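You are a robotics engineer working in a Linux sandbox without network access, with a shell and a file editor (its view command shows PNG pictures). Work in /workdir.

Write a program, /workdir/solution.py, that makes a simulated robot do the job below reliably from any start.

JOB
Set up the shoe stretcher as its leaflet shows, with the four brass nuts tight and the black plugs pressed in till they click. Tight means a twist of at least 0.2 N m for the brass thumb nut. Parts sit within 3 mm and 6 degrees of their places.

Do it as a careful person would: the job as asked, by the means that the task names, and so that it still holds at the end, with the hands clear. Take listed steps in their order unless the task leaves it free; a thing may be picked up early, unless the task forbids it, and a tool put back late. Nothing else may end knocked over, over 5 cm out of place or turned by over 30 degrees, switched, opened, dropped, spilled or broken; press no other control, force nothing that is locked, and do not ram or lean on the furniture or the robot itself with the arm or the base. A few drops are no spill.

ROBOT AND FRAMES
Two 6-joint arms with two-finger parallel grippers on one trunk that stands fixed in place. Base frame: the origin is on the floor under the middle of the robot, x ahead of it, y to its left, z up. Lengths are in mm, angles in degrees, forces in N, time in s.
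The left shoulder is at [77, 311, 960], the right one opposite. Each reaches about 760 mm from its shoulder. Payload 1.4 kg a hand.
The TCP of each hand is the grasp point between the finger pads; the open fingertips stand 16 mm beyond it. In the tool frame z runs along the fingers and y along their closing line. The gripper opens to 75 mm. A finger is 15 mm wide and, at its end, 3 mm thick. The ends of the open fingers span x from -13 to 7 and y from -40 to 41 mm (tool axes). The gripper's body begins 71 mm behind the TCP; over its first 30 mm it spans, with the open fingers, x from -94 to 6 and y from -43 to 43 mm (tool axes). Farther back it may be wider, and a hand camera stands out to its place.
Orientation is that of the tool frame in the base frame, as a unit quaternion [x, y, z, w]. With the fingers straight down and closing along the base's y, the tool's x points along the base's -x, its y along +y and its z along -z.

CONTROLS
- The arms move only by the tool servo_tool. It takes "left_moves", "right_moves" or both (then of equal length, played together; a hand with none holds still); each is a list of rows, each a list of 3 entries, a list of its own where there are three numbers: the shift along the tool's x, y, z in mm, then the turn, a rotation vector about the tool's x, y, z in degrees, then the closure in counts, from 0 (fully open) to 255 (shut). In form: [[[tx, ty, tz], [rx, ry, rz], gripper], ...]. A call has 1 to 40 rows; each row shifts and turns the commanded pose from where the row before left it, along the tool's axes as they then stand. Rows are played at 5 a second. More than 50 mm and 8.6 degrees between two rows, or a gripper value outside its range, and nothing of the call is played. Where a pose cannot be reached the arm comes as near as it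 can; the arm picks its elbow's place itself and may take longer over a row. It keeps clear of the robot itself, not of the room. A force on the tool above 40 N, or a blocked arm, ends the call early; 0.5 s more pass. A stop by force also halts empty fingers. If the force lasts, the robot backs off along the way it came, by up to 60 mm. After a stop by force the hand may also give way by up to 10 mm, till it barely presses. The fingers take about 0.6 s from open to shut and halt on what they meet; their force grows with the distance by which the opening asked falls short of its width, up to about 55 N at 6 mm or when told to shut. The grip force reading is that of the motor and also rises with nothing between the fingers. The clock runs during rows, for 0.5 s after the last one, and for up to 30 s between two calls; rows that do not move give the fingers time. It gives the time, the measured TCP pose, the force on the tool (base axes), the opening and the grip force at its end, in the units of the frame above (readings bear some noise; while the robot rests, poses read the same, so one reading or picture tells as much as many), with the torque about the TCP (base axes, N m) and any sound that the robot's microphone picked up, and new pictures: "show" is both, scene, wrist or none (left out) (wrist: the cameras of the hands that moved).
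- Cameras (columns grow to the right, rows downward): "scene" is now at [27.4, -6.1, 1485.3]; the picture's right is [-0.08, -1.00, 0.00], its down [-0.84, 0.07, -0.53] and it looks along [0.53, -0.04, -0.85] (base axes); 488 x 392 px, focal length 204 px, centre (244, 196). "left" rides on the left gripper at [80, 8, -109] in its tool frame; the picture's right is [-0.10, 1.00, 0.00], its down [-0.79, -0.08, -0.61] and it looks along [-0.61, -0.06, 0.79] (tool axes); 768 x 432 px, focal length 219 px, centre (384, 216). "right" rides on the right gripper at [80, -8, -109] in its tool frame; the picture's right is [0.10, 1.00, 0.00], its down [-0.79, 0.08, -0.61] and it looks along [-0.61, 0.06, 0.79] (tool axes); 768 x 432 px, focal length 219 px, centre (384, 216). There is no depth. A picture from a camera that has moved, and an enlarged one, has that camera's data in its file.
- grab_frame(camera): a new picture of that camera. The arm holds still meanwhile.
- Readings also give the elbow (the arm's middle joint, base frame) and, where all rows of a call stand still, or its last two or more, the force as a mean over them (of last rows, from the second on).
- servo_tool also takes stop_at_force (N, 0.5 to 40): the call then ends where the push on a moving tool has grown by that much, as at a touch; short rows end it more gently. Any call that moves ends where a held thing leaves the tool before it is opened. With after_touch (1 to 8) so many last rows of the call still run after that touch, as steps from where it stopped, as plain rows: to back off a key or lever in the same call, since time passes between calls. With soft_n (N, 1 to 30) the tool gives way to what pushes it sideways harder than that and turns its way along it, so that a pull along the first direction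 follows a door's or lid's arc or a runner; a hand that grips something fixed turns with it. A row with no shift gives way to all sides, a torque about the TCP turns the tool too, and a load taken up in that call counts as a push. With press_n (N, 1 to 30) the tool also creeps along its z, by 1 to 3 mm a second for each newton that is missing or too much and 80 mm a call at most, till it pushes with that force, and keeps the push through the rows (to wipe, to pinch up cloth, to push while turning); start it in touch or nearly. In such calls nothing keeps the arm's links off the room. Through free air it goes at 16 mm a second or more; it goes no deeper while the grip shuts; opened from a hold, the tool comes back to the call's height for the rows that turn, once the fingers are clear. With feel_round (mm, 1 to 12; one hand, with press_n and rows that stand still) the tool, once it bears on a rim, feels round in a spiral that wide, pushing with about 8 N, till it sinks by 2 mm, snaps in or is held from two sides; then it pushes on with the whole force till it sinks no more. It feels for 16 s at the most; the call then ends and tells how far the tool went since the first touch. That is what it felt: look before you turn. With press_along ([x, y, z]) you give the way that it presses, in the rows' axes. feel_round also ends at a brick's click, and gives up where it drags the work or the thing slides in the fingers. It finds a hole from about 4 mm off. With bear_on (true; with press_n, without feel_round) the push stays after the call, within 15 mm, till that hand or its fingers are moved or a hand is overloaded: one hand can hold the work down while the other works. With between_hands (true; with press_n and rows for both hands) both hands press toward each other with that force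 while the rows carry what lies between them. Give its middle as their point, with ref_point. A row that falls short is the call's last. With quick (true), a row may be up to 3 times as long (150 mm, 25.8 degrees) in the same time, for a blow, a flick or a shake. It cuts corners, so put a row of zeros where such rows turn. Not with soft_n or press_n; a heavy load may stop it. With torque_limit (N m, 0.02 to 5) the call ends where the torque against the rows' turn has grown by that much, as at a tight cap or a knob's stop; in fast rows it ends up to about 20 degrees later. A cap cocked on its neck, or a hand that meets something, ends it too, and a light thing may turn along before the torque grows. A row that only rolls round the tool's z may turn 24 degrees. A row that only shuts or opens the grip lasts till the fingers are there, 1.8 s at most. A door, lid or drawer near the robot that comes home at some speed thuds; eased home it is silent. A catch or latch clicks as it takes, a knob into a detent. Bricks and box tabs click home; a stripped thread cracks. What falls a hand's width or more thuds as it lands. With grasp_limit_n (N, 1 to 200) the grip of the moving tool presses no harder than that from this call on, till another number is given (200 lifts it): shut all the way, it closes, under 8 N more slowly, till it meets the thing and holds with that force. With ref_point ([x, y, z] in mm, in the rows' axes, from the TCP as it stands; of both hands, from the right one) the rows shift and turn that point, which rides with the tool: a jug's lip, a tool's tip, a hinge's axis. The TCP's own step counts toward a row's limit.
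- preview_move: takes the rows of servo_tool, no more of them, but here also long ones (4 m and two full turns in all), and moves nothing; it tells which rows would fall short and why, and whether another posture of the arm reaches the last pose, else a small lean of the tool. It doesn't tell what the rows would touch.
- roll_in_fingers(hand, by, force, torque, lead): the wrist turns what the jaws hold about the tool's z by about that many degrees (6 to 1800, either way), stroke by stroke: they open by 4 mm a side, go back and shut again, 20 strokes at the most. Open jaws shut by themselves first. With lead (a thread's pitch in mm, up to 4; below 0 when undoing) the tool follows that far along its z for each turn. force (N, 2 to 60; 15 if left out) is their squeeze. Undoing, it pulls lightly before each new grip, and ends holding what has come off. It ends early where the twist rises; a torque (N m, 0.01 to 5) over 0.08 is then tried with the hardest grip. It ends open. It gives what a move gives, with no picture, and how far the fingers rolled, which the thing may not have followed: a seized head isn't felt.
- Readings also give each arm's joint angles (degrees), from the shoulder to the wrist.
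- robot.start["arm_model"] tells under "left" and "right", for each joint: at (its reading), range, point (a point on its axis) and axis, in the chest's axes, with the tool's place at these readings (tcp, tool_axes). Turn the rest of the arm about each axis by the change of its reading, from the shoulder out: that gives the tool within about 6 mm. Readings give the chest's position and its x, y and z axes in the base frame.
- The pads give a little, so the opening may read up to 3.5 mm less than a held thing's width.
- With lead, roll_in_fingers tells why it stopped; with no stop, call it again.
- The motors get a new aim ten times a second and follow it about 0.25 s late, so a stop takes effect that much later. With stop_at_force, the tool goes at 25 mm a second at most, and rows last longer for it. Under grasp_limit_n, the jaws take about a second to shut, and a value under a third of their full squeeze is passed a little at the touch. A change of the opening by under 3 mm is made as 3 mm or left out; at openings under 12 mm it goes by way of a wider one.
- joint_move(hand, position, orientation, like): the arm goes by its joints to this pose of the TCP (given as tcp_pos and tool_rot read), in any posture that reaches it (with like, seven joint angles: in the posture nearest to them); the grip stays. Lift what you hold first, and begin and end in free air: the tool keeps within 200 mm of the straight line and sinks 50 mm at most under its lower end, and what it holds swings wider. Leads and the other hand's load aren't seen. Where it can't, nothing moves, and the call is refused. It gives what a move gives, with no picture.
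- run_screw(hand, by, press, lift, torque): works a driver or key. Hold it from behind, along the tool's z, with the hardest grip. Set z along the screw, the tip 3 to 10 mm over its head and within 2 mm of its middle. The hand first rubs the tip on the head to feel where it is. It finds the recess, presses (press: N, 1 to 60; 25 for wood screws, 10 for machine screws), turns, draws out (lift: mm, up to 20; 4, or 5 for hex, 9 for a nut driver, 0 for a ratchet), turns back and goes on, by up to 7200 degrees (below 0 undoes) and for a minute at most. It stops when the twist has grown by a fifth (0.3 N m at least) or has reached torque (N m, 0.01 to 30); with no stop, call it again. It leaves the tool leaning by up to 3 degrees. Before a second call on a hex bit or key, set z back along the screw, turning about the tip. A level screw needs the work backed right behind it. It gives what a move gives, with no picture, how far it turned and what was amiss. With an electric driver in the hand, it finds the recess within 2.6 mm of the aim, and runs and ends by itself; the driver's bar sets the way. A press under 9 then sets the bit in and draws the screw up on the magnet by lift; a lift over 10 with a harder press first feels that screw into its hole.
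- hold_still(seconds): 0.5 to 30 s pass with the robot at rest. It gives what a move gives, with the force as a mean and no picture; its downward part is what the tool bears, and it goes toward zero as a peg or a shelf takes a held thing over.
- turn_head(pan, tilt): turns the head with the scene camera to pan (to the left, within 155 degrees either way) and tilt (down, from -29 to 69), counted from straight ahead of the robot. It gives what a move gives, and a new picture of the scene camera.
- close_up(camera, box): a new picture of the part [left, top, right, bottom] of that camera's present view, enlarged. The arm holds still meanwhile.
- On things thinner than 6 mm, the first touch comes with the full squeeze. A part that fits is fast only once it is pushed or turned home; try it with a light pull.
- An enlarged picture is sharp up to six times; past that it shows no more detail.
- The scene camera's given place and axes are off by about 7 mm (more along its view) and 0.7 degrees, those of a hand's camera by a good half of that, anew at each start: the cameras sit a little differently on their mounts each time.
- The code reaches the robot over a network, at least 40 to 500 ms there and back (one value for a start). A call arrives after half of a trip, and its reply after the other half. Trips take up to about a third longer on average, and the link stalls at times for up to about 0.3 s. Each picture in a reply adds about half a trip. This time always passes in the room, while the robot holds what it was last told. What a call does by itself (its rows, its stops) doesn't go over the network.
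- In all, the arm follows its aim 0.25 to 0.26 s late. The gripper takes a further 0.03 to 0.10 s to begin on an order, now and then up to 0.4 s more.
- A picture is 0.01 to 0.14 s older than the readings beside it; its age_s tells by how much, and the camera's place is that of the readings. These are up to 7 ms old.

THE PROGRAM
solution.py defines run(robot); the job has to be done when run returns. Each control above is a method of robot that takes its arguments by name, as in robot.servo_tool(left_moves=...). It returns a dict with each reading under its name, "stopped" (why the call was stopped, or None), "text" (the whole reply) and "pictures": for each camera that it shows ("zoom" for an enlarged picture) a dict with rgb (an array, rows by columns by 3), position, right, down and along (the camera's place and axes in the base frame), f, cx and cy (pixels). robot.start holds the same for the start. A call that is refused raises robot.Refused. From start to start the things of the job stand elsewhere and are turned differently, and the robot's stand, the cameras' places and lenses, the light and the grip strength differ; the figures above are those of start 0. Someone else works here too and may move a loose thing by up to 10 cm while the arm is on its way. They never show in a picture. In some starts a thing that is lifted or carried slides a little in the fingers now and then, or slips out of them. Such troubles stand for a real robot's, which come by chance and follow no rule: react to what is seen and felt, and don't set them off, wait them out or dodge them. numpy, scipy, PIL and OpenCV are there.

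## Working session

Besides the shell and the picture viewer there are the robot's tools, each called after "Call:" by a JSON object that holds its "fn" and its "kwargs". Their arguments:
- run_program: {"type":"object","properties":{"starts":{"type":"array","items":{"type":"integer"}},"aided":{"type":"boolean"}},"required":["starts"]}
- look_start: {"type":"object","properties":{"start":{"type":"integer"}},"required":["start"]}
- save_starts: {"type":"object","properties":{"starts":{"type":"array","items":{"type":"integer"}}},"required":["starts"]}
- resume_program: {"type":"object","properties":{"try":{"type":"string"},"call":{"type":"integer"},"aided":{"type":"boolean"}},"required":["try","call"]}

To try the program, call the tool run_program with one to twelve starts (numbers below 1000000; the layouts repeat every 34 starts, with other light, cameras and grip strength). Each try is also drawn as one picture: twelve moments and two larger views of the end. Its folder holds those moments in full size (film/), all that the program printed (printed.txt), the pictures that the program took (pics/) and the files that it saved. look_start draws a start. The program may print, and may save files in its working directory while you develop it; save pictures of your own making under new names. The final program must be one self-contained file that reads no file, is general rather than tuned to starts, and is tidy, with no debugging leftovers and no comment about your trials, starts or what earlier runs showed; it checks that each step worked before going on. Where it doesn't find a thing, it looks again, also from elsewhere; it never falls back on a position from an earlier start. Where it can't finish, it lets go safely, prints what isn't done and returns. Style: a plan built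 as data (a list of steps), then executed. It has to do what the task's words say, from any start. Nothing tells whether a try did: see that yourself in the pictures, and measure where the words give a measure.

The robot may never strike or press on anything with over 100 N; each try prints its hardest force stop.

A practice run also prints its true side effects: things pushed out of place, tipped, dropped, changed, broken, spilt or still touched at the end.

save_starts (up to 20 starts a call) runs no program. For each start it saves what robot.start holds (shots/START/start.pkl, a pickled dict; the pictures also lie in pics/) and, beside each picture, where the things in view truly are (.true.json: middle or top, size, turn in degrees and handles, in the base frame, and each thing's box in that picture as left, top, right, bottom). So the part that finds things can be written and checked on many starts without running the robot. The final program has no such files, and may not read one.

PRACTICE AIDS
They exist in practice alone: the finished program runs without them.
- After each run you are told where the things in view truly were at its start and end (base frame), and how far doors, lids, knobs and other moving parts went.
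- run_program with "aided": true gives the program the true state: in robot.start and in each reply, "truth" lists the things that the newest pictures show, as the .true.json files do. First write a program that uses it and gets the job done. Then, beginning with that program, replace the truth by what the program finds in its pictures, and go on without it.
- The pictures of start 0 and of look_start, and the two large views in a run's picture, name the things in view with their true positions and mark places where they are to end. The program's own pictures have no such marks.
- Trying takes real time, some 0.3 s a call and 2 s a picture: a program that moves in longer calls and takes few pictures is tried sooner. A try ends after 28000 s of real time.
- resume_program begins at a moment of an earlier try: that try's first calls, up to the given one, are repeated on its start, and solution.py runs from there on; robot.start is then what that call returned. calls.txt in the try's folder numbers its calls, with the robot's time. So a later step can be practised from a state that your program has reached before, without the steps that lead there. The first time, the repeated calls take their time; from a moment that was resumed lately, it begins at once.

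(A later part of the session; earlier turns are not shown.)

```bash
cd /workdir && cat src/a_geometry.py src/b_shapes.py
```

```text
from collections import namedtuple
from itertools import product

import cv2
import numpy as np
from scipy import ndimage, stats
from scipy.spatial import ConvexHull
from scipy.spatial.transform import Rotation

# ---------------------------------------------------------------- geometry
# Poses are 4 x 4 matrices (or stacks of them); mm and degrees throughout.

DOWN = np.array([0, 0, -1.])


def unit(v):
    return v / np.maximum(np.linalg.norm(v, axis=-1, keepdims=True), 1e-12)


def ramp(x, zero, one):
    return np.clip((x - zero) / (one - zero), 0, 1)


def wrap(angle):
    return (angle + 180) % 360 - 180


def shift(x=0., y=0., z=0.):
    pose = np.zeros(np.broadcast(x, y, z).shape + (4, 4)) + np.eye(4)
    pose[..., 0, 3], pose[..., 1, 3], pose[..., 2, 3] = x, y, z
    return pose


def turn(axis, angle):
    i, j = {"x": (1, 2), "y": (2, 0), "z": (0, 1)}[axis]
    c, s = np.cos(np.radians(angle)), np.sin(np.radians(angle))
    pose = np.zeros(np.shape(angle) + (4, 4)) + np.eye(4)
    pose[..., i, i], pose[..., i, j], pose[..., j, i], pose[..., j, j] = c, -s, s, c
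    return pose


def frame(axes, origin):
    pose = np.zeros(np.shape(axes)[:-2] + (4, 4)) + np.eye(4)
    pose[..., :3, :3], pose[..., :3, 3] = axes, origin
    return pose


def inv(pose):
    axes = np.swapaxes(pose[..., :3, :3], -1, -2)
    return frame(axes, -(axes @ pose[..., :3, 3:])[..., 0])


def at(pose, points):
    return np.asarray(points, float) @ np.swapaxes(pose[..., :3, :3], -1, -2) + (
        pose[:3, 3] if pose.ndim == 2 else pose[..., None, :3, 3])


def twist(six):
    """The pose with this shift and rotation vector."""
    six = np.asarray(six, float)
    axes = Rotation.from_rotvec(six[..., 3:].reshape(-1, 3), degrees=True).as_matrix()
    return frame(axes.reshape(six.shape[:-1] + (3, 3)), six[..., :3])


def untwist(pose):
    vector = Rotation.from_matrix(pose[..., :3, :3].reshape(-1, 3, 3)).as_rotvec(degrees=True)
    return np.concatenate([pose[..., :3, 3], vector.reshape(pose.shape[:-2] + (3,))], -1)


def spread(*deviations):
    return np.diag(np.square(np.array(deviations, float)))


def carried(covariance, pose):
    """The covariance of a small twist of a frame, as felt by a frame at pose in it."""
    axes, (x, y, z) = pose[:3, :3].T, np.radians(pose[:3, 3])
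    lever = np.array([[0, z, -y], [-z, 0, x], [y, -x, 0]])
    carry = np.block([[axes, axes @ lever], [np.zeros((3, 3)), axes]])
    return carry @ covariance @ carry.T


def heading(pose):
    return np.degrees(np.arctan2(pose[..., 1, 0], pose[..., 0, 0]))


def lean(pose):
    return np.degrees(np.arccos(np.clip(pose[..., 2, 2], -1, 1)))


def circle(radius, z, x=0., y=0., n=24):
    a = np.arange(n) * 2 * np.pi / n
    return np.c_[x + radius * np.cos(a), y + radius * np.sin(a), np.full(n, float(z))]


def lathe(profile, x=0., y=0., n=24):
    return np.vstack([circle(radius, z, x, y, n) for radius, z in profile])


def box(xs, ys, zs):
    return np.array([(x, y, z) for x in xs for y in ys for z in zs], float)


def ball(radius, centre, n=30):
    z, around = np.linspace(-1, 1, n), np.arange(n) * 2.4
    return centre + radius * np.c_[np.sqrt(1 - z * z) * np.cos(around), np.sqrt(1 - z * z) * np.sin(around), z]


class Solid:
    """A convex piece, with points sampled along its edges."""

    def __init__(self, points, stuff=None, step=2.):
        hull = ConvexHull(points)
        self.stuff, self.points = stuff, hull.points[hull.vertices]
        self.planes = hull.equations[np.unique(hull.equations.round(4), axis=0, return_index=True)[1]]
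        self.centre = (self.points.min(0) + self.points.max(0)) / 2
        self.radius = np.linalg.norm(self.points - self.centre, axis=1).max()
        face, k = np.nonzero(hull.neighbors > np.arange(len(hull.neighbors))[:, None])
        one, two = hull.equations[face, :3], hull.equations[hull.neighbors[face, k], :3]
        a, b = (hull.points[hull.simplices[face, (k + i) % 3]] for i in (1, 2))
        length = np.linalg.norm(b - a, axis=1)
        count = np.ceil(length / step).astype(int) * ((one * two).sum(1) < 1 - 1e-7)
        edge = np.repeat(np.arange(len(a)), count)
        part = (np.arange(len(edge)) - np.repeat(np.cumsum(count) - count, count) + .5) / count[edge]
        self.samples = a[edge] + part[:, None] * (b - a)[edge]
        self.along, self.length = unit(b - a)[edge], length[edge] / count[edge]
        self.one, self.two = one[edge], two[edge]

    def outline(self, eye):
        """Points, directions, outward directions and lengths of the outline as seen from eye."""
        ray = eye - self.samples
        k = ((self.one * ray).sum(1) > 0) != ((self.two * ray).sum(1) > 0)
        return self.samples[k], self.along[k], (self.one + self.two)[k], self.length[k]

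    def chords(self, points, direction):
        """How far a line through each point runs within the piece."""
        rate = self.planes[:, :3] @ direction + 1e-9
        t = -(points @ self.planes[:, :3].T + self.planes[:, 3]) / rate
        return t[..., rate > 0].min(-1) - t[..., rate < 0].max(-1)

    def hides(self, eye, points, grow):
        ray = points - eye
        t = np.clip(((self.centre - eye) * ray).sum(1) / (ray * ray).sum(1), 0, 1)
        near = np.linalg.norm(eye + t[:, None] * ray - self.centre, axis=1) < self.radius + grow
        if near.any():
            rate = ray[near] @ self.planes[:, :3].T
            rate[np.abs(rate) < 1e-9] = 1e-9
            t = (grow - self.planes[:, :3] @ eye - self.planes[:, 3]) / rate
            near[near] = np.where(rate < 0, t, 0).max(1) < np.minimum(np.where(rate > 0, t, 1).min(1), 1)
        return near


class Shape:
    """Convex pieces, and holes (x, y, radius) in a top face of height top(x); the wide ones go right through."""

    def __init__(self, solids, holes=(), top=None):
        self.solids, self.holes = solids, np.array(holes, float).reshape(-1, 3)
        self.points = np.vstack([solid.points for solid in solids])
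        self.centre = (self.points.min(0) + self.points.max(0)) / 2
        self.radius = np.linalg.norm(self.points - self.centre, axis=1).max()
        self.top, self.mouths = top, []
        for x, y, radius in holes:
            for up in (1, 0) if radius > 4 else (1,):
                rim, out = circle(radius, 0, x, y, 16), circle(1, 0, n=16)
                rim[:, 2] = up * top(rim[:, 0])
                out[:, 2] = up * top(rim[:, 0] + out[:, 0]) - rim[:, 2]
                along = unit(np.roll(rim, -1, 0) - np.roll(rim, 1, 0))
                self.mouths.append((2 * up - 1, (rim, along, out, np.full(16, radius * np.pi / 8))))

    def rims(self, eye):
        """Points, directions, outward directions and lengths of each hole's rim that faces eye."""
        return [rim for facing, rim in self.mouths if facing * unit(eye - rim[0][0])[2] > .25]


# ---------------------------------------------------------------- the kit
# The world frame is the base plate's: origin in the middle of its top, x away from the robot.
# A wooden or metal part has its origin at the foot of its rear hole and x toward its toe.

TABLE = -17.
PIN_HOLE, PLUG_HOLE = 4.45, 3.35
STRETCHER = 66.
HEEL_POST, INSTEP_POST, POST_TOP = -108., -8., 62.
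DOWEL_TOP, PIN_TOP = 38.6, 16.6
INNER_PIN, OUTER_PIN = (-3., 39.), (-3., 95.)


def block(stuff, outline, height, slopes, rounding, holes, side=1):
    """A prism whose top falls off from given x on and whose upper edge is rounded."""
    def top(x):
        return height - sum(slope * np.maximum(0, x - start) for start, slope in slopes) + 0 * x

    rim = np.array(outline, float)
    ahead = unit(np.roll(rim, -1, 0) - rim)
    behind = np.roll(ahead, 1, 0)
    out = (ahead + behind)[:, ::-1] * (-1, 1) / (1 + (ahead * behind).sum(1))[:, None]
    out /= np.maximum(1, np.linalg.norm(out, axis=1, keepdims=True) / 1.5)
    layers = [np.c_[rim, 0 * rim[:, 0]]]
    for inset, drop in ((0, 1), (.3, .3), (1, 0)) if rounding[0] > 1 else ((0, 1), (1, 0)):
        ring = rim - inset * rounding[0] * out
        layers.append(np.c_[ring, top(ring[:, 0]) - drop * rounding[1]])
    return Shape([Solid(np.vstack(layers) * (1, side, 1), stuff)], [(x, side * y, r) for x, y, r in holes], top)


def bevelled(shape, start, slope):
    """A block with its top cut off by a plane that falls from x = start on."""
    def top(x):
        return shape.top(x) - slope * np.maximum(0, x - start)

    points = shape.points
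    over = points[:, 2] - shape.top(start) + slope * (points[:, 0] - start)
    above, below = over > 0, over <= 0
    part = over[above, None] / (over[above, None] - over[below])
    cut = points[above, None] + part[..., None] * (points[below] - points[above, None])
    return Shape([Solid(np.vstack([points[below], cut.reshape(-1, 3)]), shape.solids[0].stuff)], shape.holes, top)


def mirrored(half):
    return half + [(x, -y) for x, y in half[::-1] if y]


def outer_toe(side):
    outline = [(-17.3, 2), (-14.2, 11.8), (.1, 14.2), (21, 17.5), (35.5, 18.8), (50.2, 18.4), (66.5, 16),
               (78.2, 12.9), (89.9, 8.7), (100.5, 3.7), (110.8, -2.3), (123.1, -12), (129.4, -22),
               (128.6, -26.8), (101.2, -27.4), (74.4, -26.8), (59.8, -25.3), (47.1, -23.3), (19.4, -18.4),
               (-.8, -13.8), (-13.3, -7.6)]
    holes = [(0, 0, PIN_HOLE), (95, -11, PIN_HOLE), (59.3, 0, PLUG_HOLE)]
    return block("wood", outline, 26, [(70, .08), (104, .12)], (4.6, 3.1), holes, side)


def inner_toe(side):
    outline = [(-17.2, 1), (-14.5, 6.8), (-1.1, 12.1), (19.1, 17), (46.2, 21.3), (62.7, 23.6), (75.9, 24.2),
               (100, 24.5), (123.1, 24), (135.2, 22.7), (136.2, 7.7), (128.2, -3), (117, -9.4), (106, -13.7),
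               (92.6, -15.9), (79.8, -17), (69, -17.2), (54.5, -17.3), (37.8, -16.5), (9.3, -12.9), (-14.6, -9)]
    holes = [(0, 0, PIN_HOLE), (101, 5, PIN_HOLE), (67.2, .7, PLUG_HOLE)]
    return block("wood", outline, 26, [(76, .09), (92, .1)], (3.7, 2.8), holes, side)


HEEL = mirrored([(-26.1, 0), (-25.1, 9.6), (-22.3, 17), (-17.1, 22.8), (-9.4, 26.3), (0, 28.2), (11, 29),
                 (28.6, 28.9), (42.7, 28.3), (45.5, 16), (46, 0)])
INSTEP = mirrored([(-18.3, 0), (-17.5, 11.5), (-14.3, 20.9), (-8.8, 26.8), (-1.5, 29.2), (12, 28.9), (21.8, 28.1),
                   (34.9, 24.3), (42.1, 18.1), (45.6, 8.4), (46.1, 0)])
HEEL_HOLES = [(0, 0, PIN_HOLE), (24, 0, PIN_HOLE)]
INSTEP_HOLES = [(0, 0, PIN_HOLE), (22, 0, PIN_HOLE)]

SHAPES = {
    "heel riser": block("blue", HEEL, 12, [], (.5, .5), HEEL_HOLES),
    "heel block": block("wood", HEEL, 34, [], (7.7, 6.8), HEEL_HOLES),
    "instep block": bevelled(block("brown", INSTEP, 20, [], (8, 5.5), INSTEP_HOLES), 14.9, .29),
    "wedge": block("grey", mirrored([(-12.1, 13.6), (31.1, 6.6)]), 26, [], (.6, .7), INSTEP_HOLES),
    "plug stand": block("grey", mirrored([(-17.3, 12), (-16.1, 14.8), (-13.3, 16), (63.3, 16), (66.1, 14.8), (67.3, 12)]),
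                       17, [], (.6, .7), [(0, 0, 3.6), (50, 0, 3.6)]),
    "left inner toe": inner_toe(1),
    "right inner toe": inner_toe(-1),
    "left outer toe": outer_toe(1),
    "right outer toe": outer_toe(-1),
    # The plug's origin is under its head, the nut's in its lower face.
    "plug": Shape([Solid(lathe([(9.08, 0), (9.08, 7.8), (7.15, 11.25), (3.3, 12.75), (.5, 13)]), "black", 1.5),
                   Solid(lathe([(3, 0), (3, -8), (1.9, -9.1)], n=12), "black", 1.5)]),
    "nut": Shape([Solid(lathe([(13.5, 4.4), (13.5, 13.3), (12.8, 14)]), "brass", 1.5),
                  Solid(lathe([(8.2, 0), (8.2, 4.9)]), "brass", 1.5)], [(0, 0, 4.25)], lambda x: 14 + 0 * x),
}

NEEDED = [kind for kind in SHAPES if kind != "plug stand"]

PINS = [(x, side * y, top) for side in (1, -1) for x, y, top in (
    (HEEL_POST, STRETCHER, POST_TOP), (HEEL_POST + 24, STRETCHER, DOWEL_TOP),
    (INSTEP_POST, STRETCHER, POST_TOP), (INSTEP_POST + 22, STRETCHER, DOWEL_TOP),
    (*INNER_PIN, PIN_TOP), (98, 44, PIN_TOP), (*OUTER_PIN, PIN_TOP), (92, 84, PIN_TOP))]


def base_plate():
    slab = [lathe([(15, TABLE), (15, -.7), (14.3, 0)], x, y, 16) for x in (-135, 135) for y in (-110, 110)]
    tips = [lathe([(4, top - 15)] * (top == POST_TOP) + [(3.9, top - 1.55), (3.1, top)], x, y, 16)
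            for x, y, top in PINS]
    return Shape([Solid(np.vstack(slab), "red", 4)] + [Solid(tip, "steel") for tip in tips])


PLATE = base_plate()
FITTINGS = Shape([Solid(lathe([(4, 0), (4, top)], x, y, 8)) for x, y, top in PINS]
                 + [Solid(box((-58, -26), (y - 6, y + 6), (0, 12))) for y in (STRETCHER, -STRETCHER)]
                 + [Solid(lathe([(6, 0), (6, 4)], x, 0, 8)) for x in (-135, 135)])


def finger(side, gap):
    """The tip, the root and the rear wing of a finger, from sections (z, x from, x to, inside, outside)."""
    pieces = ([(16, -2.8, 5, .5, 2.2), (14.8, -4.9, 6, .1, 2.8), (4, -14.4, 6, 0, 5.3), (-13, -29.8, 5.9, .8, 7.9)],
              [(-13, -29.8, 5.9, .8, 7.9), (-33, -49, 6, 1.8, 16), (-55, -70, 6, 3, 24), (-66, -70, 6, 3, 24)],
              [(-42, -66, -50, 2, 19), (-52, -94, -50, 3, 24), (-66, -94, -50, 3, 24)])
    return [np.vstack([box((a, b), side * (gap / 2 + np.array([inside, outside])), (z,))
                       for z, a, b, inside, outside in piece]) for piece in pieces]


PALM = box((-94, 6.5), (-42, 42), (-56, -86))


def hand_shape(gap):
    return Shape([Solid(piece) for side in (1, -1) for piece in finger(side, gap)] + [Solid(PALM)])


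def fingers_shape(gap):
    return Shape([Solid(piece, "black") for side in (1, -1) for piece in finger(side, gap)[:2]])
```

```bash
cd /workdir && cat src/c_vision.py && sed -n 1,200p src/d_arm.py
```

```text
# ---------------------------------------------------------------- vision


class View:
    """A picture with its lens, white-balanced."""

    def __init__(self, picture, white=None):
        raw = np.asarray(picture["rgb"])
        self.f, self.centre = picture["f"], np.array([picture["cx"], picture["cy"]]) - .5
        self.size = np.array(raw.shape[1::-1])
        self.white = white_of(raw) if white is None else white
        self.rgb = cv2.GaussianBlur(raw.astype(np.float32), (0, 0), .7) / np.float32(self.white)
        u, _, v = np.linalg.svd(np.array([picture["right"], picture["down"], picture["along"]]).T)
        self.given = frame(u @ v, picture["position"])

    def pixels(self, points):
        return self.f * points[..., :2] / np.maximum(points[..., 2:], 1e-3) + self.centre

    def shows(self, points, margin=4):
        pixels = self.pixels(points)
        return (points[..., 2] > 10) & (pixels > margin).all(-1) & (pixels < self.size - 1 - margin).all(-1)

    def sample(self, pixels):
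        pixels = pixels.astype(np.float32)
        return cv2.remap(self.rgb, pixels[..., 0], pixels[..., 1], cv2.INTER_LINEAR, borderMode=cv2.BORDER_REPLICATE)


def white_of(rgb):
    colours = cv2.blur(rgb, (3, 3))[::3, ::3].reshape(-1, 3).astype(float)
    colours = colours[colours.max(1) < 250]
    colours = colours[colours.min(1) >= np.percentile(colours.min(1), 85)]
    return np.median(colours / colours.mean(1, keepdims=True), 0)


def tones(rgb):
    """Hue and saturation."""
    total = rgb.sum(-1) + 12
    a, b = (rgb[..., 0] - rgb[..., 1]) / total, (rgb[..., 1] - rgb[..., 2]) / total
    return np.degrees(np.arctan2(b, a)), np.hypot(a, b)


# Bands of hue with soft ends, and the saturations from which each begins to count and counts in full.
HUES = {"red": [(-45, -25, 12, 22, .04, .11)], "wood": [(24, 36, 62, 70, .04, .10)],
        "brown": [(4, 12, 34, 46, .03, .08)], "blue": [(-165, -150, -105, -90, .06, .16)],
        "brass": [(45, 60, 95, 110, .15, .25), (72, 82, 102, 115, .06, .11)]}


def likeness(stuff, rgb):
    hue, saturation = tones(rgb)
    if stuff in HUES:
        return np.max([np.minimum(ramp(hue, a, b), ramp(hue, d, c)) * ramp(saturation, pale, full)
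                       for a, b, c, d, pale, full in HUES[stuff]], 0)
    if stuff == "steel":
        return ramp(saturation, .17, .06)
    return -1.6 * np.log(rgb.max(-1) + 8)


def find_edges(view, stuff, pixels, normals, reach):
    """How far along its normal each point has an edge with stuff on the inner side, and how clearly."""
    w = 3
    steps = np.arange(-reach - w, reach + w + 1.)
    rgb = view.sample(pixels[:, None] + steps[:, None] * normals[:, None])
    change = np.linalg.norm(rgb[:, w + 1:1 - w] - rgb[:, w - 1:-w - 1], axis=-1)
    contrast = change / (rgb[:, w:-w].mean(-1) + 30)
    if stuff == "grey":
        clear = ramp(contrast, 0, .3)
    elif stuff == "brass":
        clear = 1.2 * np.sqrt(contrast)
    else:
        sums = np.cumsum(np.pad(likeness(stuff, rgb), ((0, 0), (1, 0))), 1)
        k = np.arange(w, len(steps) - w)
        clear = np.minimum((sums[:, k] - sums[:, k - w] - sums[:, k + w + 1] + sums[:, k + 1]) / w, 1)
    steps, rows = steps[w:-w], np.arange(len(pixels))
    k = (clear * (1 - .4 * (steps / reach) ** 2)).argmax(1)
    strength = ramp(clear[rows, k], .2, .6)
    k = np.clip((change * (np.abs(steps - steps[k][:, None]) <= 1)).argmax(1), 1, len(steps) - 2)
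    a, b, c = change[rows, k - 1], change[rows, k], change[rows, k + 1]
    return steps[k] + np.clip(.5 * (a - c) / np.minimum(a - 2 * b + c, -1e-3), -.6, .6), strength


def visible_edges(view, shape, pose, cover):
    """The shape's outline and hole rims that the view should show, by stuff; cover: (shape, pose) in the way."""
    eye = inv(pose)[:3, 3]
    groups = [(solid.stuff, solid.outline(eye)) for solid in shape.solids]
    groups += [("hole", rim) for rim in shape.rims(eye)]
    stuffs = np.concatenate([np.full(len(group[0]), stuff, "U5") for stuff, group in groups])
    owner = np.concatenate([np.full(len(group[0]), i) for i, (_, group) in enumerate(groups)])
    points, along, out, length = (np.concatenate(column) for column in zip(*(group for _, group in groups)))
    keep = view.shows(at(pose, points))
    keep &= (stuffs != "steel") | (out[:, 2] > -.5)
    for i, solid in enumerate(shape.solids if len(shape.solids) > 1 else ()):
        test = keep & (owner != i) & (stuffs != "hole")
        keep[test] = ~solid.hides(eye, points[test], .4)
        if solid.stuff == "black":
            keep[test & keep] = ~solid.hides(eye, eye + 2 * (points[test & keep] - eye), .4)
    for other, other_pose in cover:
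        into = inv(other_pose) @ pose
        for solid in other.solids:
            keep[keep] = ~solid.hides(at(into, eye), at(into, points[keep]), 1.)
    return stuffs[keep], points[keep], along[keep], out[keep], length[keep]


class Fit:
    """A pose of a shape in a camera: what the picture tells of it, and how much of the outline bears it out."""

    def __init__(self, pose, told=np.zeros((6, 6)), share=0., length=0., holes=0.):
        self.pose, self.told, self.share, self.length, self.holes = pose, told, share, length, holes


def track(view, shape, guess, doubt, cover=(), widths=(6, 3, 1.5, 1)):
    """Fits the shape's pose in the camera to the picture's edges, searching within widths (mm) in turn."""
    pose, prior, fit = guess, np.linalg.inv(doubt), Fit(guess)
    for width in widths:
        stuffs, points, along, out, length = visible_edges(view, shape, pose, cover)
        if len(points) < 6:
            return Fit(pose)
        seen = at(pose, points)
        normals = np.cross(seen, along @ pose[:3, :3].T)
        normals = unit(normals[:, :2] * np.sign((normals * (out @ pose[:3, :3].T)).sum(1))[:, None])
        pixels, scale = view.pixels(seen), view.f / seen[:, 2]
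        strength = np.zeros(len(points))
        for stuff in np.unique(stuffs):
            k = stuffs == stuff
            reach = min(width, 4 if stuff == "hole" else 8 if stuff == "steel" else width) * np.median(scale[k])
            cue = "brass" if shape is SHAPES["nut"] else stuff
            offset, strength[k] = find_edges(view, cue, pixels[k], normals[k], int(np.clip(reach, 2, 60)))
            pixels[k] += offset[:, None] * normals[k]
        strength *= (stuffs != "steel") | (width <= 8)
        length = length * np.linalg.norm(np.cross(unit(seen), along @ pose[:3, :3].T), axis=1)
        noise = np.hypot(.35, scale * max(.2, width / 5))
        weight = strength * length / np.where(stuffs == "red", 12, np.where(np.isin(stuffs, ("hole", "steel")), 3, 6))
        for _ in range(4):
            seen = at(pose, points)
            miss = ((pixels - view.pixels(seen)) * normals).sum(1)
            pull = np.c_[normals, -(normals * seen[:, :2]).sum(1) / seen[:, 2]] * view.f / seen[:, 2:] @ pose[:3, :3]
            slope = np.c_[pull, np.radians(np.cross(points, pull))]
            trust = weight / noise ** 2 / (1 + (miss / noise / 2) ** 2) ** 2
            told = slope.T @ (trust[:, None] * slope)
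            pose = pose @ twist(np.linalg.solve(told + prior, slope.T @ (trust * miss) - prior @ untwist(inv(guess) @ pose)))
        agree = length * (strength > .3) * (np.abs(miss) < .6 + np.where(stuffs == "brass", .9, .5) * scale)
        rims = np.isin(stuffs, ("hole", "steel"))
        share = agree.sum() / length.sum()
        fit = Fit(pose, told, share, agree.sum(), agree[rims].sum() / length[rims].sum() if rims.any() else share)
    return fit


# ---------------------------------------------------------------- the arms

SIDES = {"left": -1, "right": 1}
LOWEST = np.array([-148, -88, 29, -88, 2, -118.])
HIGHEST = np.array([173, 118, 165, 88, 178, 118.])
PARKED = np.array([-60, -10, 105, 75, 90, 0.])
UPPER_ARM, FOREARM, ELBOW_OFFSET, WRIST, TCP = 264., 245., 60., 74., (44., 0., 166.4)
STIFFNESS = np.radians([80, 80, 80, 10, 10, 10])
MASSES = ((1, (0, 0, 130), 1.4), (2, (-50, 0, 125), 1.), (3, (0, 0, 50), .45), (4, (0, 0, 30), .4),
          (5, (0, 0, 70), .7))


class Trouble(Exception):
    """Something did not go as planned."""


def links(sign, q):
    """The frames of the six links and of the tool, in the robot's base frame."""
    steps = (shift(60, -300 * sign, 960) @ turn("z", sign * q[..., 0]), shift(x=20) @ turn("y", q[..., 1]),
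             shift(z=UPPER_ARM) @ turn("y", q[..., 2]), shift(-ELBOW_OFFSET, 0, FOREARM) @ turn("y", q[..., 3]),
             shift(z=WRIST) @ turn("x", sign * (q[..., 4] - 90)), turn("z", sign * q[..., 5]), shift(*TCP))
    frames = [steps[0]]
    for step in steps[1:]:
        frames.append(frames[-1] @ step)
    return frames


def angles(sign, tool):
    """The joint angles for a tool pose in the robot's base frame; NaN beyond reach."""
    wrist = (tool @ shift(*np.negative(TCP)))[..., :3, 3] - (60, -300 * sign, 960)
    swing = np.degrees(np.arctan2(wrist[..., 1], wrist[..., 0]))
    local = turn("z", -swing) @ tool
    aside = -np.degrees(np.arcsin(np.clip(local[..., 1, 2], -1, 1)))
    pitch = np.arctan2(local[..., 0, 2], local[..., 2, 2]) % (2 * np.pi)
    out = np.hypot(wrist[..., 0], wrist[..., 1]) - 20 - WRIST * np.sin(pitch)
    up = wrist[..., 2] - WRIST * np.cos(pitch)
    fore = np.hypot(FOREARM, ELBOW_OFFSET)
    cosine = (out ** 2 + up ** 2 - UPPER_ARM ** 2 - fore ** 2) / (2 * UPPER_ARM * fore)
    bend = np.arccos(np.where(np.abs(cosine) <= 1, cosine, np.nan))
    shoulder = np.degrees(np.arctan2(out, up) - np.arctan2(fore * np.sin(bend), UPPER_ARM + fore * np.cos(bend)))
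    elbow = np.degrees(bend + np.arctan2(ELBOW_OFFSET, FOREARM))
    roll = heading(turn("x", -aside) @ turn("y", -np.degrees(pitch)) @ local)
    return np.stack([sign * swing, shoulder, elbow, np.degrees(pitch) - shoulder - elbow, 90 + sign * aside,
                     sign * roll], -1)


def joint_axes(sign, frames):
    return [factor * link[..., :3, k] for link, k, factor in zip(frames, (2, 1, 1, 1, 0, 2), (sign, 1, 1, 1, sign, sign))]


def gravity(sign, q):
    """The torque (N m) of the arm's weight on each joint."""
    frames = links(sign, q)
    axes, torque = joint_axes(sign, frames), np.zeros(q.shape)
    for k, centre, mass in MASSES:
        place = (frames[k] @ np.append(centre, 1))[..., :3]
        for j in range(1, k + 1):
            arm = place - frames[j][..., :3, 3]
            torque[..., j] += mass * 9.81e-3 * (arm[..., 0] * axes[j][..., 1] - arm[..., 1] * axes[j][..., 0])
    return torque


def within(q, margin=3.):
    return ((q > LOWEST + margin) & (q < HIGHEST - margin)).all(-1)


def hand_pose(yaw, tilt):
    """Fingers down and closing across the heading yaw, leaning by tilt so that they point along it."""
    return turn("z", yaw) @ turn("y", 180 - np.asarray(tilt, float))


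class Calibration:
    """Where a hand and its camera truly are for given joint readings, learnt from views of the plate.

    The unknowns: each joint's offset, sag under load and play, the camera's mount, and the arm's base.
    The arm is set up so that its offsets leave the hand's home place as read, which ties the base to them."""

    USUAL = np.r_[0, .2, -.5, 0, 0, 0, 0, .04, .06, .42, .55, 0, -.14, -.06, -.02, -.06, -.13, -.09,
                  0, 0, 0, -.15, 0, 0, 1, 0, -1, 0, -.85, 0]
    DOUBT = spread(.5, .7, .6, 3.5, 1.5, 2.5, .001, .03, .05, .15, .3, .001, *[.04] * 6,
                   3, 3, 3.5, .3, .35, .35, 10, 10, 2.5, .35, .5, 1)
    WOBBLE = spread(.45, .45, .45, .1, .1, .1)

    def __init__(self, sign, base):
        self.sign, self.base = sign, base
        self.mount = frame(np.array([[.0998 * sign, -.7882, -.6073], [.995, .0791 * sign, .0609 * sign],
                                     [0, -.6103, .7922]]), (80, -7.8 * sign, -109.4))
        self.mount = twist(untwist(self.mount))
        self.tie = np.array([(0, -4.9 * sign, 0), (.5, 0, 1), (4.5, 0, 1.6), (4.15, 0, -.7), (0, 2.3 * sign, 0), (0, -.7 * sign, 0)])
        self.values, self.doubt = self.USUAL.copy(), self.DOUBT.copy()
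        self.views, self.finger_views = [], []

    def tool(self, q, play, load=None, values=None):
        v = self.values if values is None else values
        load = gravity(self.sign, q) if load is None else load
        true = q + v[..., :6] + v[..., 6:12] * load + v[..., 12:18] * play
        return self.robot(v) @ links(self.sign, true)[6]

    def robot(self, values=None):
        v, shoulder = self.values if values is None else values, shift(60, -300 * self.sign, 960)
        return self.base @ shoulder @ shift(*np.moveaxis(v[..., :6] @ self.tie, -1, 0)) @ twist(v[..., 24:30]) @ inv(shoulder)

    def frames(self, q):
        true = q + self.values[:6] + self.values[6:12] * gravity(self.sign, q)
        return [self.robot() @ link for link in links(self.sign, true)]

    def camera(self, values=None):
        return self.mount @ twist((self.values if values is None else values)[..., 18:24])

    def joints(self, tool, play=0.):
        v = self.values
        true = angles(self.sign, inv(self.robot()) @ tool)
        return true - v[:6] - v[6:12] * gravity(self.sign, true - v[:6]) - v[12:18] * play

    def varied(self):
        return self.values + np.vstack([np.zeros(30), .01 * np.eye(30)])

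    def camera_doubt(self, q, play):
        """The covariance of the camera's pose, in its own frame."""
        cameras = self.tool(q, play, values=self.varied()) @ self.camera(self.varied())
        slope = untwist(inv(cameras[0]) @ cameras[1:]).T / .01
        return slope @ self.doubt @ slope.T + carried(self.WOBBLE, self.mount)

    def learn(self, q, play, fit):
        """Takes in a fit of the plate."""
        wobble = carried(self.WOBBLE, self.mount @ fit.pose)
        told = np.linalg.inv(np.linalg.inv(fit.told + 1e-6 * np.eye(6)) + wobble)
        self.views.append((q, play.copy(), gravity(self.sign, q), fit.pose, np.linalg.cholesky(told).T))
        self.solve()

    def learn_fingers(self, fit):
        """Takes in a fit of the hand's own fingertips."""
        told = np.linalg.inv(np.linalg.inv(fit.told + 1e-6 * np.eye(6)) + spread(.3, .2, .3, .3, .3, .3))
        self.finger_views.append((fit.pose, np.linalg.cholesky(told).T))
        self.solve()

    def solve(self):
        prior = np.linalg.inv(self.DOUBT)
        for _ in range(3):
            varied, misses = self.varied()[:, None], []
            if self.views:
                q, play, load, pose, root = (np.array(column) for column in zip(*self.views))
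                miss = untwist(self.tool(q, play, load, varied) @ self.camera(varied) @ pose)
                misses.append((root @ miss[..., None])[..., 0])
            if self.finger_views:
                pose, root = (np.array(column) for column in zip(*self.finger_views))
                misses.append((root @ untwist(self.camera(varied) @ pose)[..., None])[..., 0])
            miss = np.concatenate(misses, 1)
            slope = ((miss[1:] - miss[0]) / .01).reshape(30, -1).T
            trust = np.repeat(1 / (1 + (miss[0] ** 2).sum(1) / 30), 6)
            self.doubt = np.linalg.inv(prior + slope.T @ (trust[:, None] * slope))
            self.values = self.values - self.doubt @ (slope.T @ (trust * miss[0].ravel()) + prior @ (self.values - self.USUAL))


def lag(sign, q, way):
    """How far a joint's command must lead it to move it that way against its friction."""
    load = gravity(sign, q)
    return way * (np.array([.28, .6, .8, 1.1, 1., .78]) + (0, .11, 0, .1, .1, 0) * np.abs(load)) - (0, .03, 0, 0, 0, 0) * load


class Arm:
    """One arm: its readings, its commanded pose, moves that allow for its friction, and tool poses that have failed."""

    def __init__(self, link, name):
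        self.link, self.name, self.sign = link, name, SIDES[name]
        self.q, self.play, self.grip, self.white = None, np.zeros(6), 0, None
        self.calibration, self.bias, self.misses = Calibration(self.sign, np.eye(4)), np.zeros(3), 0
        self.shunned = []

    def read(self, reply):
        self.measured = frame(Rotation.from_quat(reply[self.name + "_tool_rot"]).as_matrix(), reply[self.name + "_tcp_pos"])
        coarse = np.delete(np.array(reply[self.name + "_joint angles"], float), 2)
        tools = links(self.sign, coarse + np.vstack([np.zeros(6), .01 * np.eye(6)]))[6]
        scale = 1 / np.array([.1, .1, .1, .035, .035, .035])
        slope = (untwist(inv(tools[0]) @ tools[1:]) * scale).T / .01
        miss = untwist(inv(tools[0]) @ self.measured) * scale
        q = coarse + np.linalg.solve(slope.T @ slope + np.eye(6) / .03 ** 2, slope.T @ miss)
        if self.q is None:
            self.command = self.measured
        else:
            self.play = np.clip(self.play + (q - self.q) / .12, -1, 1)
        self.q, self.gap = q, reply[self.name + "_finger_gap"]
        self.force = np.array(reply.get(self.name + "_mean force", reply[self.name + "_force"]))
        self.torque = np.array(reply[self.name + "_ft_torque"])

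    def tool(self):
        return self.calibration.tool(self.q, self.play)

    def camera(self):
        return self.tool() @ self.calibration.camera()

    def shoulder(self):
        return self.calibration.frames(self.q)[0][:3, 3]

    def distance(self, point):
        return np.linalg.norm((point - self.shoulder())[:2])

    def bearing(self, point):
```

```bash
cd /workdir && sed -n 200,330p src/d_arm.py && cat src/e_search.py
```

```text
    def bearing(self, point):
        return np.degrees(np.arctan2(*(point - self.shoulder())[1::-1]))

    def correct(self, miss):
        """Learns by how much the hand misses its aims at the place where it is."""
        self.misses += 1
        self.bias = np.clip(self.bias + np.clip(miss, -4, 4) * max(1 / (self.misses + .8), .3), -7, 7)

    def send(self, commands, grip=None, rest=2, **options):
        """Plays commanded joint angles, one row each; the reason if the robot stopped."""
        if not np.isfinite(commands).all():
            raise Trouble("the place is out of reach")
        self.grip = self.grip if grip is None else grip
        poses = list(links(self.sign, np.array(commands))[6]) if len(commands) else []
        rows = []
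        for pose in poses:
            step = untwist(inv(self.command) @ pose)
            n = int(max(np.linalg.norm(step[:3]) / 45, np.linalg.norm(step[3:]) / 8)) + 1
            for k in range(n, 0, -1):
                step = untwist(inv(self.command) @ pose) / k
                rows.append([step[:3].tolist(), step[3:].tolist(), self.grip])
                self.command = self.command @ twist(step)
        rows += [[[0, 0, 0], [0, 0, 0], self.grip]] * rest
        for first in range(0, len(rows), 40):
            reply = self.link.call("servo_tool", **{self.name + "_moves": rows[first:first + 40]}, **options)
            if reply["stopped"] or any("out of reach" in key for key in reply):
                for arm in self.link.arms.values():
                    arm.relax()
                if reply["stopped"] or first + 40 < len(poses):
                    return reply["stopped"] or "the arm fell short"
        return None

    def relax(self):
        """Makes the pose where the hand stands the commanded one."""
        self.command = self.measured
        try:
            self.link.call("joint_move", hand=self.name, position=self.command[:3, 3].tolist(),
                           orientation=Rotation.from_matrix(self.command[:3, :3]).as_quat().tolist())
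        except self.link.robot.Refused:
            pass

    def yielding(self, q, point, force):
        """How far the commands must lead the soft joints for the hand to exert this force at a world point."""
        frames, robot = links(self.sign, q), inv(self.calibration.base)
        point, force = at(robot, point), robot[:3, :3] @ force
        return np.stack([(axis * np.cross(point - link[..., :3, 3], force) / 1000).sum(-1)
                         for link, axis in zip(frames, joint_axes(self.sign, frames))], -1) / STIFFNESS

    def lead(self, path):
        """The commands that take the joints along a path of joint angles."""
        where, way, ways = self.q.copy(), np.zeros(6), []
        for q in path:
            moves = np.abs(q - where) > (.04, .04, .05, .1, .1, .2)
            way = np.where(moves, np.sign(q - where), way)
            where = np.where(moves, q, where)
            ways.append(way)
        return path + lag(self.sign, path, np.array(ways))

    def swing_path(self, start, end, step=30.):
        tools = links(self.sign, start + np.linspace(0, 1, 9)[:, None] * (end - start))[6]
        moves = untwist(inv(tools[:-1]) @ tools[1:])
        length = np.maximum(np.linalg.norm(moves[:, :3], axis=1), 5 * np.linalg.norm(moves[:, 3:], axis=1)).sum()
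        return start + np.linspace(0, 1, int(length / step) + 2)[1:, None] * (end - start)

    def line_path(self, start, end, step):
        move = untwist(inv(start) @ end)
        n = int(max(np.linalg.norm(move[:3]), 3 * np.linalg.norm(move[3:])) / step) + 1
        poses = start @ twist(np.linspace(0, 1, n + 1)[:, None] * move)
        path = self.calibration.joints(poses)
        return self.calibration.joints(poses[1:], np.clip(self.play + (path[1:] - path[0]) / .12, -1, 1))

    def line(self, end, step=8., **options):
        return self.send(self.lead(self.line_path(self.tool(), end, step)), **options)

    def set_grip(self, gap, **options):
        return self.send([], int(round(np.clip(255 * (1 - gap / 75), 0, 255))), **{"rest": 4} | options)

    def look(self, points=None):
        """A picture of the hand's camera, enlarged to the given world points."""
        if points is None:
            return View(self.link.call("grab_frame", camera=self.name)["pictures"][self.name], self.white)
        return self.link.zoom(self.name, at(inv(self.camera()), points), self.white)


class Link:
    """The robot, with every reply passed on to the arms."""

    def __init__(self, robot):
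        self.robot, self.heard = robot, []
        self.lenses = {name: View(picture, np.ones(3)) for name, picture in robot.start["pictures"].items()}
        self.arms = {name: Arm(self, name) for name in SIDES}
        for arm in self.arms.values():
            arm.read(robot.start)

    def call(self, control, **arguments):
        reply = getattr(self.robot, control)(**arguments)
        self.heard += [reply["heard"]] if "heard" in reply else []
        if "left_tcp_pos" in reply:
            for arm in self.arms.values():
                arm.read(reply)
        return reply

    def zoom(self, camera, points, white):
        """A picture enlarged to points given in the camera's frame."""
        lens = self.lenses[camera]
        pixels = np.clip(lens.pixels(points), 0, lens.size)
        half = lens.size * np.clip((np.ptp(pixels, axis=0) / lens.size).max(), 1 / 6, 1) / 2
        middle = np.clip((pixels.min(0) + pixels.max(0)) / 2, half, lens.size - half)
        corners = [int(round(v)) for v in (*(middle - half), *(middle + half))]
        return View(self.call("close_up", camera=camera, box=corners)["pictures"]["zoom"], white)

    def overview(self, points):
        """One large picture of the head's camera, joined from enlargements, that shows the points (base frame)."""
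        picture = self.call("grab_frame", camera="scene")["pictures"]["scene"]
        lens, zoom = View(picture), 5
        pixels = np.clip(lens.pixels(at(inv(lens.given), points)), 0, lens.size)
        tile = lens.size // zoom
        count = np.minimum(np.ceil(np.ptp(pixels, axis=0) / (tile - 1)), zoom).astype(int)
        size = count * (tile - 1) + 1
        corner = np.clip((pixels.min(0) + pixels.max(0) - size) / 2, 0, lens.size - size).astype(int)
        whole = dict(picture, rgb=np.zeros((*(size[::-1] * zoom), 3), np.uint8), f=lens.f * zoom,
                     cx=(picture["cx"] - corner[0]) * zoom, cy=(picture["cy"] - corner[1]) * zoom)
        for place in np.ndindex(*count):
            first = corner + place * (tile - 1)
            part = self.call("close_up", camera="scene", box=[*first.tolist(), *(first + tile).tolist()])["pictures"]["zoom"]
            k = whole["f"] / part["f"]
            move = [[k, 0, whole["cx"] - .5 - k * (part["cx"] - .5)], [0, k, whole["cy"] - .5 - k * (part["cy"] - .5)]]
            same = picture["rgb"][first[1]:first[1] + tile[1], first[0]:first[0] + tile[0]]
            cv2.warpAffine(cv2.convertScaleAbs(part["rgb"], alpha=same.mean() / part["rgb"].mean()), np.array(move),
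                           whole["rgb"].shape[1::-1], whole["rgb"], cv2.INTER_LINEAR, cv2.BORDER_TRANSPARENT)
        return whole


# ---------------------------------------------------------------- finding the parts

RESTING = {kind: shift(-shape.centre[0], -shape.centre[1]) for kind, shape in SHAPES.items()}
RESTING["plug"] = shift(z=9) @ turn("y", -90) @ shift(z=-4)
STOCK = {kind: 1 if "toe" in kind else 4 if kind in ("plug", "nut") else 2 for kind in SHAPES}
CELL, SURE = 2., 1.32


def resting(kind, x, y, yaw):
    """The pose of a loose part with its middle at x, y; a plug lies with its stem along yaw."""
    return shift(x, y, TABLE) @ turn("z", yaw) @ RESTING[kind]


def spot(kind, pose):
    """The x, y and yaw of a loose part."""
    flat = pose @ inv(RESTING[kind])
    return flat[0, 3], flat[1, 3], heading(flat)


def rise(kind, pose):
    """How far over the table a loose part lies."""
    return (pose @ inv(RESTING[kind]))[2, 3] - TABLE


def tipped(angle):
    """The pose of a plug that leans on its dome, in the frame of one that lies flat at that place."""
    pose = turn("y", -90 - angle) @ shift(z=-4)
    return inv(RESTING["plug"]) @ shift(z=-at(pose, SHAPES["plug"].points)[:, 2].min()) @ pose


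DOWNS = ball(1, 0, 1200)
NEARBY = np.argsort(-DOWNS @ DOWNS.T)[:, :24]


def leaning(kind, downs):
    """The poses of a part with these directions of its own pointing down, over the origin and touching z = 0."""
    axes = unit(np.cross(downs, DOWN) + (1e-6, 0, 0)) * np.degrees(np.arccos(downs @ DOWN))[:, None]
    poses = twist(np.c_[0 * downs, axes]) @ shift(*-SHAPES[kind].centre)
    return shift(z=-at(poses, SHAPES[kind].points)[..., 2].min(-1)) @ poses


class Lies:
    """What becomes of a part that is let go with each of DOWNS, in its own frame, pointing down.

    Its middle sinks by drop, and it may end so many quarter turns from lying properly. Tips are its wrong ways of lying."""

    def __init__(self, kind):
        shape = SHAPES[kind]
        grid = box(*np.linspace(shape.points.min(0), shape.points.max(0), 24).T)
        inside = np.any([(np.c_[grid, np.ones(len(grid))] @ solid.planes.T).max(1) < 0 for solid in shape.solids], 0)
        height = (DOWNS @ (shape.points - grid[inside].mean(0)).T).max(1)
        ends = NEARBY[np.arange(len(DOWNS)), height[NEARBY].argmin(1)]
        for _ in range(6):
            ends = ends[ends]
        upright = np.abs(DOWNS @ DOWN) if kind in ("heel riser", "wedge") else DOWNS @ DOWN
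        turns = 1. * (upright < -.8) if kind == "plug" else np.round(np.arccos(upright) / (np.pi / 2))
        self.drop, self.turns = height - height[ends], np.maximum(turns[ends], turns[ends][NEARBY].mean(1))
        downs = []
        for end in sorted(set(ends[turns[ends] > 0]), key=lambda end: -(ends == end).sum()):
            down = DOWNS[end] if kind != "nut" else np.array([np.hypot(*DOWNS[end, :2]), 0, DOWNS[end, 2]])
            if all(down @ other < .96 for other in downs):
                downs.append(down)
        self.tips = list(inv(RESTING[kind]) @ leaning(kind, np.array(downs))) if kind != "plug" else []


LIES = {kind: Lies(kind) for kind in SHAPES}


def disc(radius):
    n = 2 * int(round(radius / CELL)) + 1
    return cv2.getStructuringElement(cv2.MORPH_ELLIPSE, (n, n))


def polygon(shape, corners):
    mask = np.zeros(shape, np.uint8)
    hull = cv2.convexHull(np.round(16 * corners[:, 1::-1]).astype(np.int32))
    return cv2.fillConvexPoly(mask, hull, 1, shift=4)


class Plan:
    """A view redrawn on a level plane of the world; rows run along x and columns along y."""

    def __init__(self, view, camera, low, high, z, cover=()):
        self.low, self.z, self.eye = np.array(low, float), z, camera[:3, 3]
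        x, y = np.meshgrid(*(np.arange(a, b, CELL) for a, b in zip(low, high)), indexing="ij")
        self.points = np.stack([x, y, z + 0 * x], -1)
        seen = at(inv(camera), self.points.reshape(-1, 3)).reshape(self.points.shape)
        self.rgb, self.valid = view.sample(view.pixels(seen)), view.shows(seen, 1)
        for shape, pose in cover:
            for solid in shape.solids:
                self.valid[self.valid] = ~solid.hides(inv(pose)[:3, 3], at(inv(pose), seen[self.valid]), 1.)
        self.colourless = ramp(tones(self.rgb)[1], .11, .05)

    def cells(self, points):
        """Where world points appear in the plan."""
        ray = points - self.eye
        return (self.eye[:2] + ray[..., :2] * (self.z - self.eye[2]) / np.minimum(ray[..., 2:], -1) - self.low) / CELL

    def contrast(self, brightness):
        """How much lighter each cell is than its wider surroundings, as a logarithm."""
        light = np.where(self.valid, np.log(brightness + 8), 0).astype(np.float32)
        ground = cv2.morphologyEx(cv2.medianBlur(light, 3), cv2.MORPH_CLOSE, np.ones((31, 31), np.uint8))
        return light - cv2.blur(cv2.morphologyEx(ground, cv2.MORPH_OPEN, np.ones((21, 21), np.uint8)), (9, 9))

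    def likeness(self, stuff):
        if stuff == "black":
            on_colour = 1 - cv2.blur(self.colourless, (21, 21))
            return ramp(self.contrast(self.rgb.max(-1)) - .45 * on_colour, -.5, -1.) * self.colourless
        if stuff == "grey":
            return ramp(np.abs(self.contrast(self.rgb.min(-1))), .06, .2) * self.colourless
        return likeness(stuff, self.rgb)

    def pits(self):
        light = np.log(self.rgb.sum(-1) + 24)
        return ramp(cv2.morphologyEx(light, cv2.MORPH_BLACKHAT, disc(8)), .25, .8) * self.valid


def spins_freely(kind, tip):
    return kind == "nut" and abs(tip[2, 2]) > .9


def suggest(view, camera, kind, tip, low, high, cover):
    """Rough flat poses with their middles between low and high where the view looks like this part, tipped so."""
    shape = SHAPES[kind]
    stuff, reach = shape.solids[0].stuff, shape.radius + 30
    top = TABLE + (9 if kind == "plug" else at(RESTING[kind] @ tip, shape.points)[:, 2].max())
    plan = Plan(view, camera, np.subtract(low, reach), np.add(high, reach), top, cover)
    like, pits = plan.likeness(stuff) * plan.valid, plan.pits().astype(np.float32)
    like = np.where(plan.valid, like, .3).astype(np.float32)
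    if stuff == "grey" and tip[2, 2] > .9:
        seeds = cv2.dilate(np.uint8((pits > .5) & (cv2.blur(plan.colourless, (11, 11)) > .8)),
                           disc(5.5 + np.abs(shape.holes[:, 0] - shape.centre[0]).max()))
    else:
        seeds = cv2.morphologyEx(np.uint8(like > .5), cv2.MORPH_OPEN, disc(4))
        if stuff == "black":
            seeds &= 1 - cv2.dilate(cv2.erode(seeds, disc(22)), disc(26))
        seeds = cv2.dilate(seeds, disc(6))
    half, found = int(reach / CELL), []
    seeds[:half], seeds[-half:], seeds[:, :half], seeds[:, -half:] = 0, 0, 0, 0
    for rows, columns in ndimage.find_objects(ndimage.label(seeds)[0]):
        around = slice(rows.start - half, rows.stop + half), slice(columns.start - half, columns.stop + half)
        middle = plan.points[rows, columns].mean((0, 1))
        yaws = np.arange(0, 360, 360 if spins_freely(kind, tip) else 5 if "toe" in kind else 10)
        scores = []
        for yaw in yaws:
            pose = resting(kind, *middle[:2], yaw) @ tip
            rims = shape.rims(at(inv(pose), plan.eye))
            origin, size = plan.cells(middle) - half, (2 * half + 1,) * 2
            pieces = [polygon(size, plan.cells(at(pose, solid.points)) - origin) for solid in shape.solids]
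            body = np.max(pieces, 0)
            holes = sum((polygon(size, plan.cells(at(pose, rim[0] - rim[2])) - origin) for rim in rims), 0 * body)
            ring = cv2.dilate(body, disc(6)) - cv2.dilate(body, disc(2))
            weights = (body > holes) / body.sum() - .7 * ring / ring.sum()
            score = cv2.matchTemplate(like[around], weights.astype(np.float32), cv2.TM_CCORR)
            if holes.any():
                weights = holes / holes.sum() - 3 * (body > cv2.dilate(holes, disc(2))) / body.sum()
                score += (.9 if stuff == "grey" else .3) * cv2.matchTemplate(pits[around], weights.astype(np.float32), cv2.TM_CCORR)
            scores.append(score * seeds[rows, columns])
        scores = np.array(scores)
        peaks = scores == ndimage.maximum_filter(scores, (7, 9, 9), mode=("wrap", "nearest", "nearest"))
        peaks = np.argwhere(peaks & (scores > max(.5, scores.max() - .3)))
        for k, i, j in sorted(peaks, key=lambda peak: -scores[tuple(peak)])[:8]:
            found.append((scores[k, i, j], resting(kind, *plan.points[rows, columns][i, j, :2], yaws[k])))
    return found


def settle(view, camera, kind, flat, cover, widths=(5, 3, 1.5, 1), tip=np.eye(4)):
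    """Fits a part that rests on the table, or raised on other things; gives its flat pose in the world, its tip and the fit."""
    raised = rise(kind, flat) > 1
    if kind == "plug":
        up, slant = 1.5 if raised else .5, .4
    else:
        up, slant = (4, 10) if raised else (1, 3) if lean(tip) > 1 else (.5, .4)
    doubt = carried(spread(5, 5, up, slant, slant, .01 if spins_freely(kind, tip) else 10), RESTING[kind] @ tip)
    fit = track(view, SHAPES[kind], inv(camera) @ flat @ tip, doubt, cover, widths)
    if raised and kind != "plug":
        tip = min([np.eye(4), *LIES[kind].tips], key=lambda tip: lean(camera @ fit.pose @ inv(tip)))
    flat = camera @ fit.pose @ inv(tip)
    return flat if raised else resting(kind, *spot(kind, flat)), tip, fit


class Part:
    """A part of the kit. Tip is how it leans from lying flat; a plug is ambiguous until its two ends are told apart."""

    def __init__(self, kind, pose, tip=np.eye(4), merit=1.):
        self.kind, self.pose, self.tip, self.merit = kind, pose, tip, merit
        self.fitted, self.ambiguous = False, kind == "plug"

    @property
    def shape(self):
        return SHAPES[self.kind]

    def middle(self):
        return at(self.pose, self.shape.centre)

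    def tumbled(self):
        return lean(self.tip) > (60 if self.kind == "plug" else 1)

    def echoes(self, other, eye):
        """Whether the two could be one and the same thing to a camera at eye."""
        aside = np.linalg.norm(np.cross(unit(self.middle() - eye), other.middle() - eye))
        return self.shape.solids[0].stuff == other.shape.solids[0].stuff and aside < min(.6 * self.shape.radius, 15)

    def overlaps(self, other):
        return any((solid.planes @ np.append(at(inv(a.pose), b.middle()), 1)).max() < 5
                   for a, b in ((self, other), (other, self)) for solid in a.shape.solids)


def ways_to_lie(kinds, upset=()):
    """Each kind flat on the table, and those that may have fallen in any way and on other things too: kind, tip and rises."""
    return [*((kind, np.eye(4), (0, 9, 17, 29, 43) if kind in upset else (0,)) for kind in kinds),
            *((kind, tip, (0, 17)) for kind in kinds if kind in upset for tip in LIES[kind].tips)]


def find_parts(view, camera, ways, low, high, cover=(), known=(), supported=None):
    """The parts that the view shows lying in these ways, besides the known ones; the surest first."""
    def new(part, others):
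        return not any(part.overlaps(other) or part.echoes(other, camera[:3, 3]) for other in others)

    found, kept = [], []
    for kind, tip, rises in ways:
        for (score, flat), height in product(suggest(view, camera, kind, tip, low, high, cover), rises):
            ray = camera[:3, 3] - at(flat @ tip, SHAPES[kind].centre)
            flat = shift(*ray * height / ray[2]) @ flat
            if new(Part(kind, flat @ tip), known):
                widths = (9, 6, 4, 3, 1.5, 1) if height or lean(tip) > 1 else (5, 3, 1.5, 1)
                flat, found_tip, fit = settle(view, camera, kind, flat, cover, widths, tip)
                unusual = .12 * (height > 0) + .1 * (lean(tip) > 1)
                found.append(Part(kind, flat @ found_tip, found_tip, fit.share + .5 * fit.holes + .5 * min(score, 1) - unusual))
    for part in sorted(filter(supported, found), key=lambda part: -part.merit):
        if new(part, [*known, *kept]):
            kept.append(part)
    return kept


def find_plate(view, height=757.):
    """The pose of the base plate in the head's camera, or None."""
    plan = Plan(view, view.given, (150, -500), (850, 500), height)
    red = cv2.morphologyEx(np.uint8(plan.valid * plan.likeness("red") > .5), cv2.MORPH_OPEN, disc(10))
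    labels, count = ndimage.label(red)
    if not count:
        return None
    cells = plan.points[labels == np.bincount(labels.ravel())[1:].argmax() + 1][:, :2]
    (x, y), _, angle = cv2.minAreaRect(cells.astype(np.float32))
    guess = inv(view.given) @ shift(x, y, height) @ turn("z", (angle + 45) % 90 - 45)
    fit = track(view, PLATE, guess, spread(15, 15, 15, .7, .7, 3), (), (14, 9, 6, 3, 1.5, 1))
    return fit.pose if fit.share > .5 else None
```

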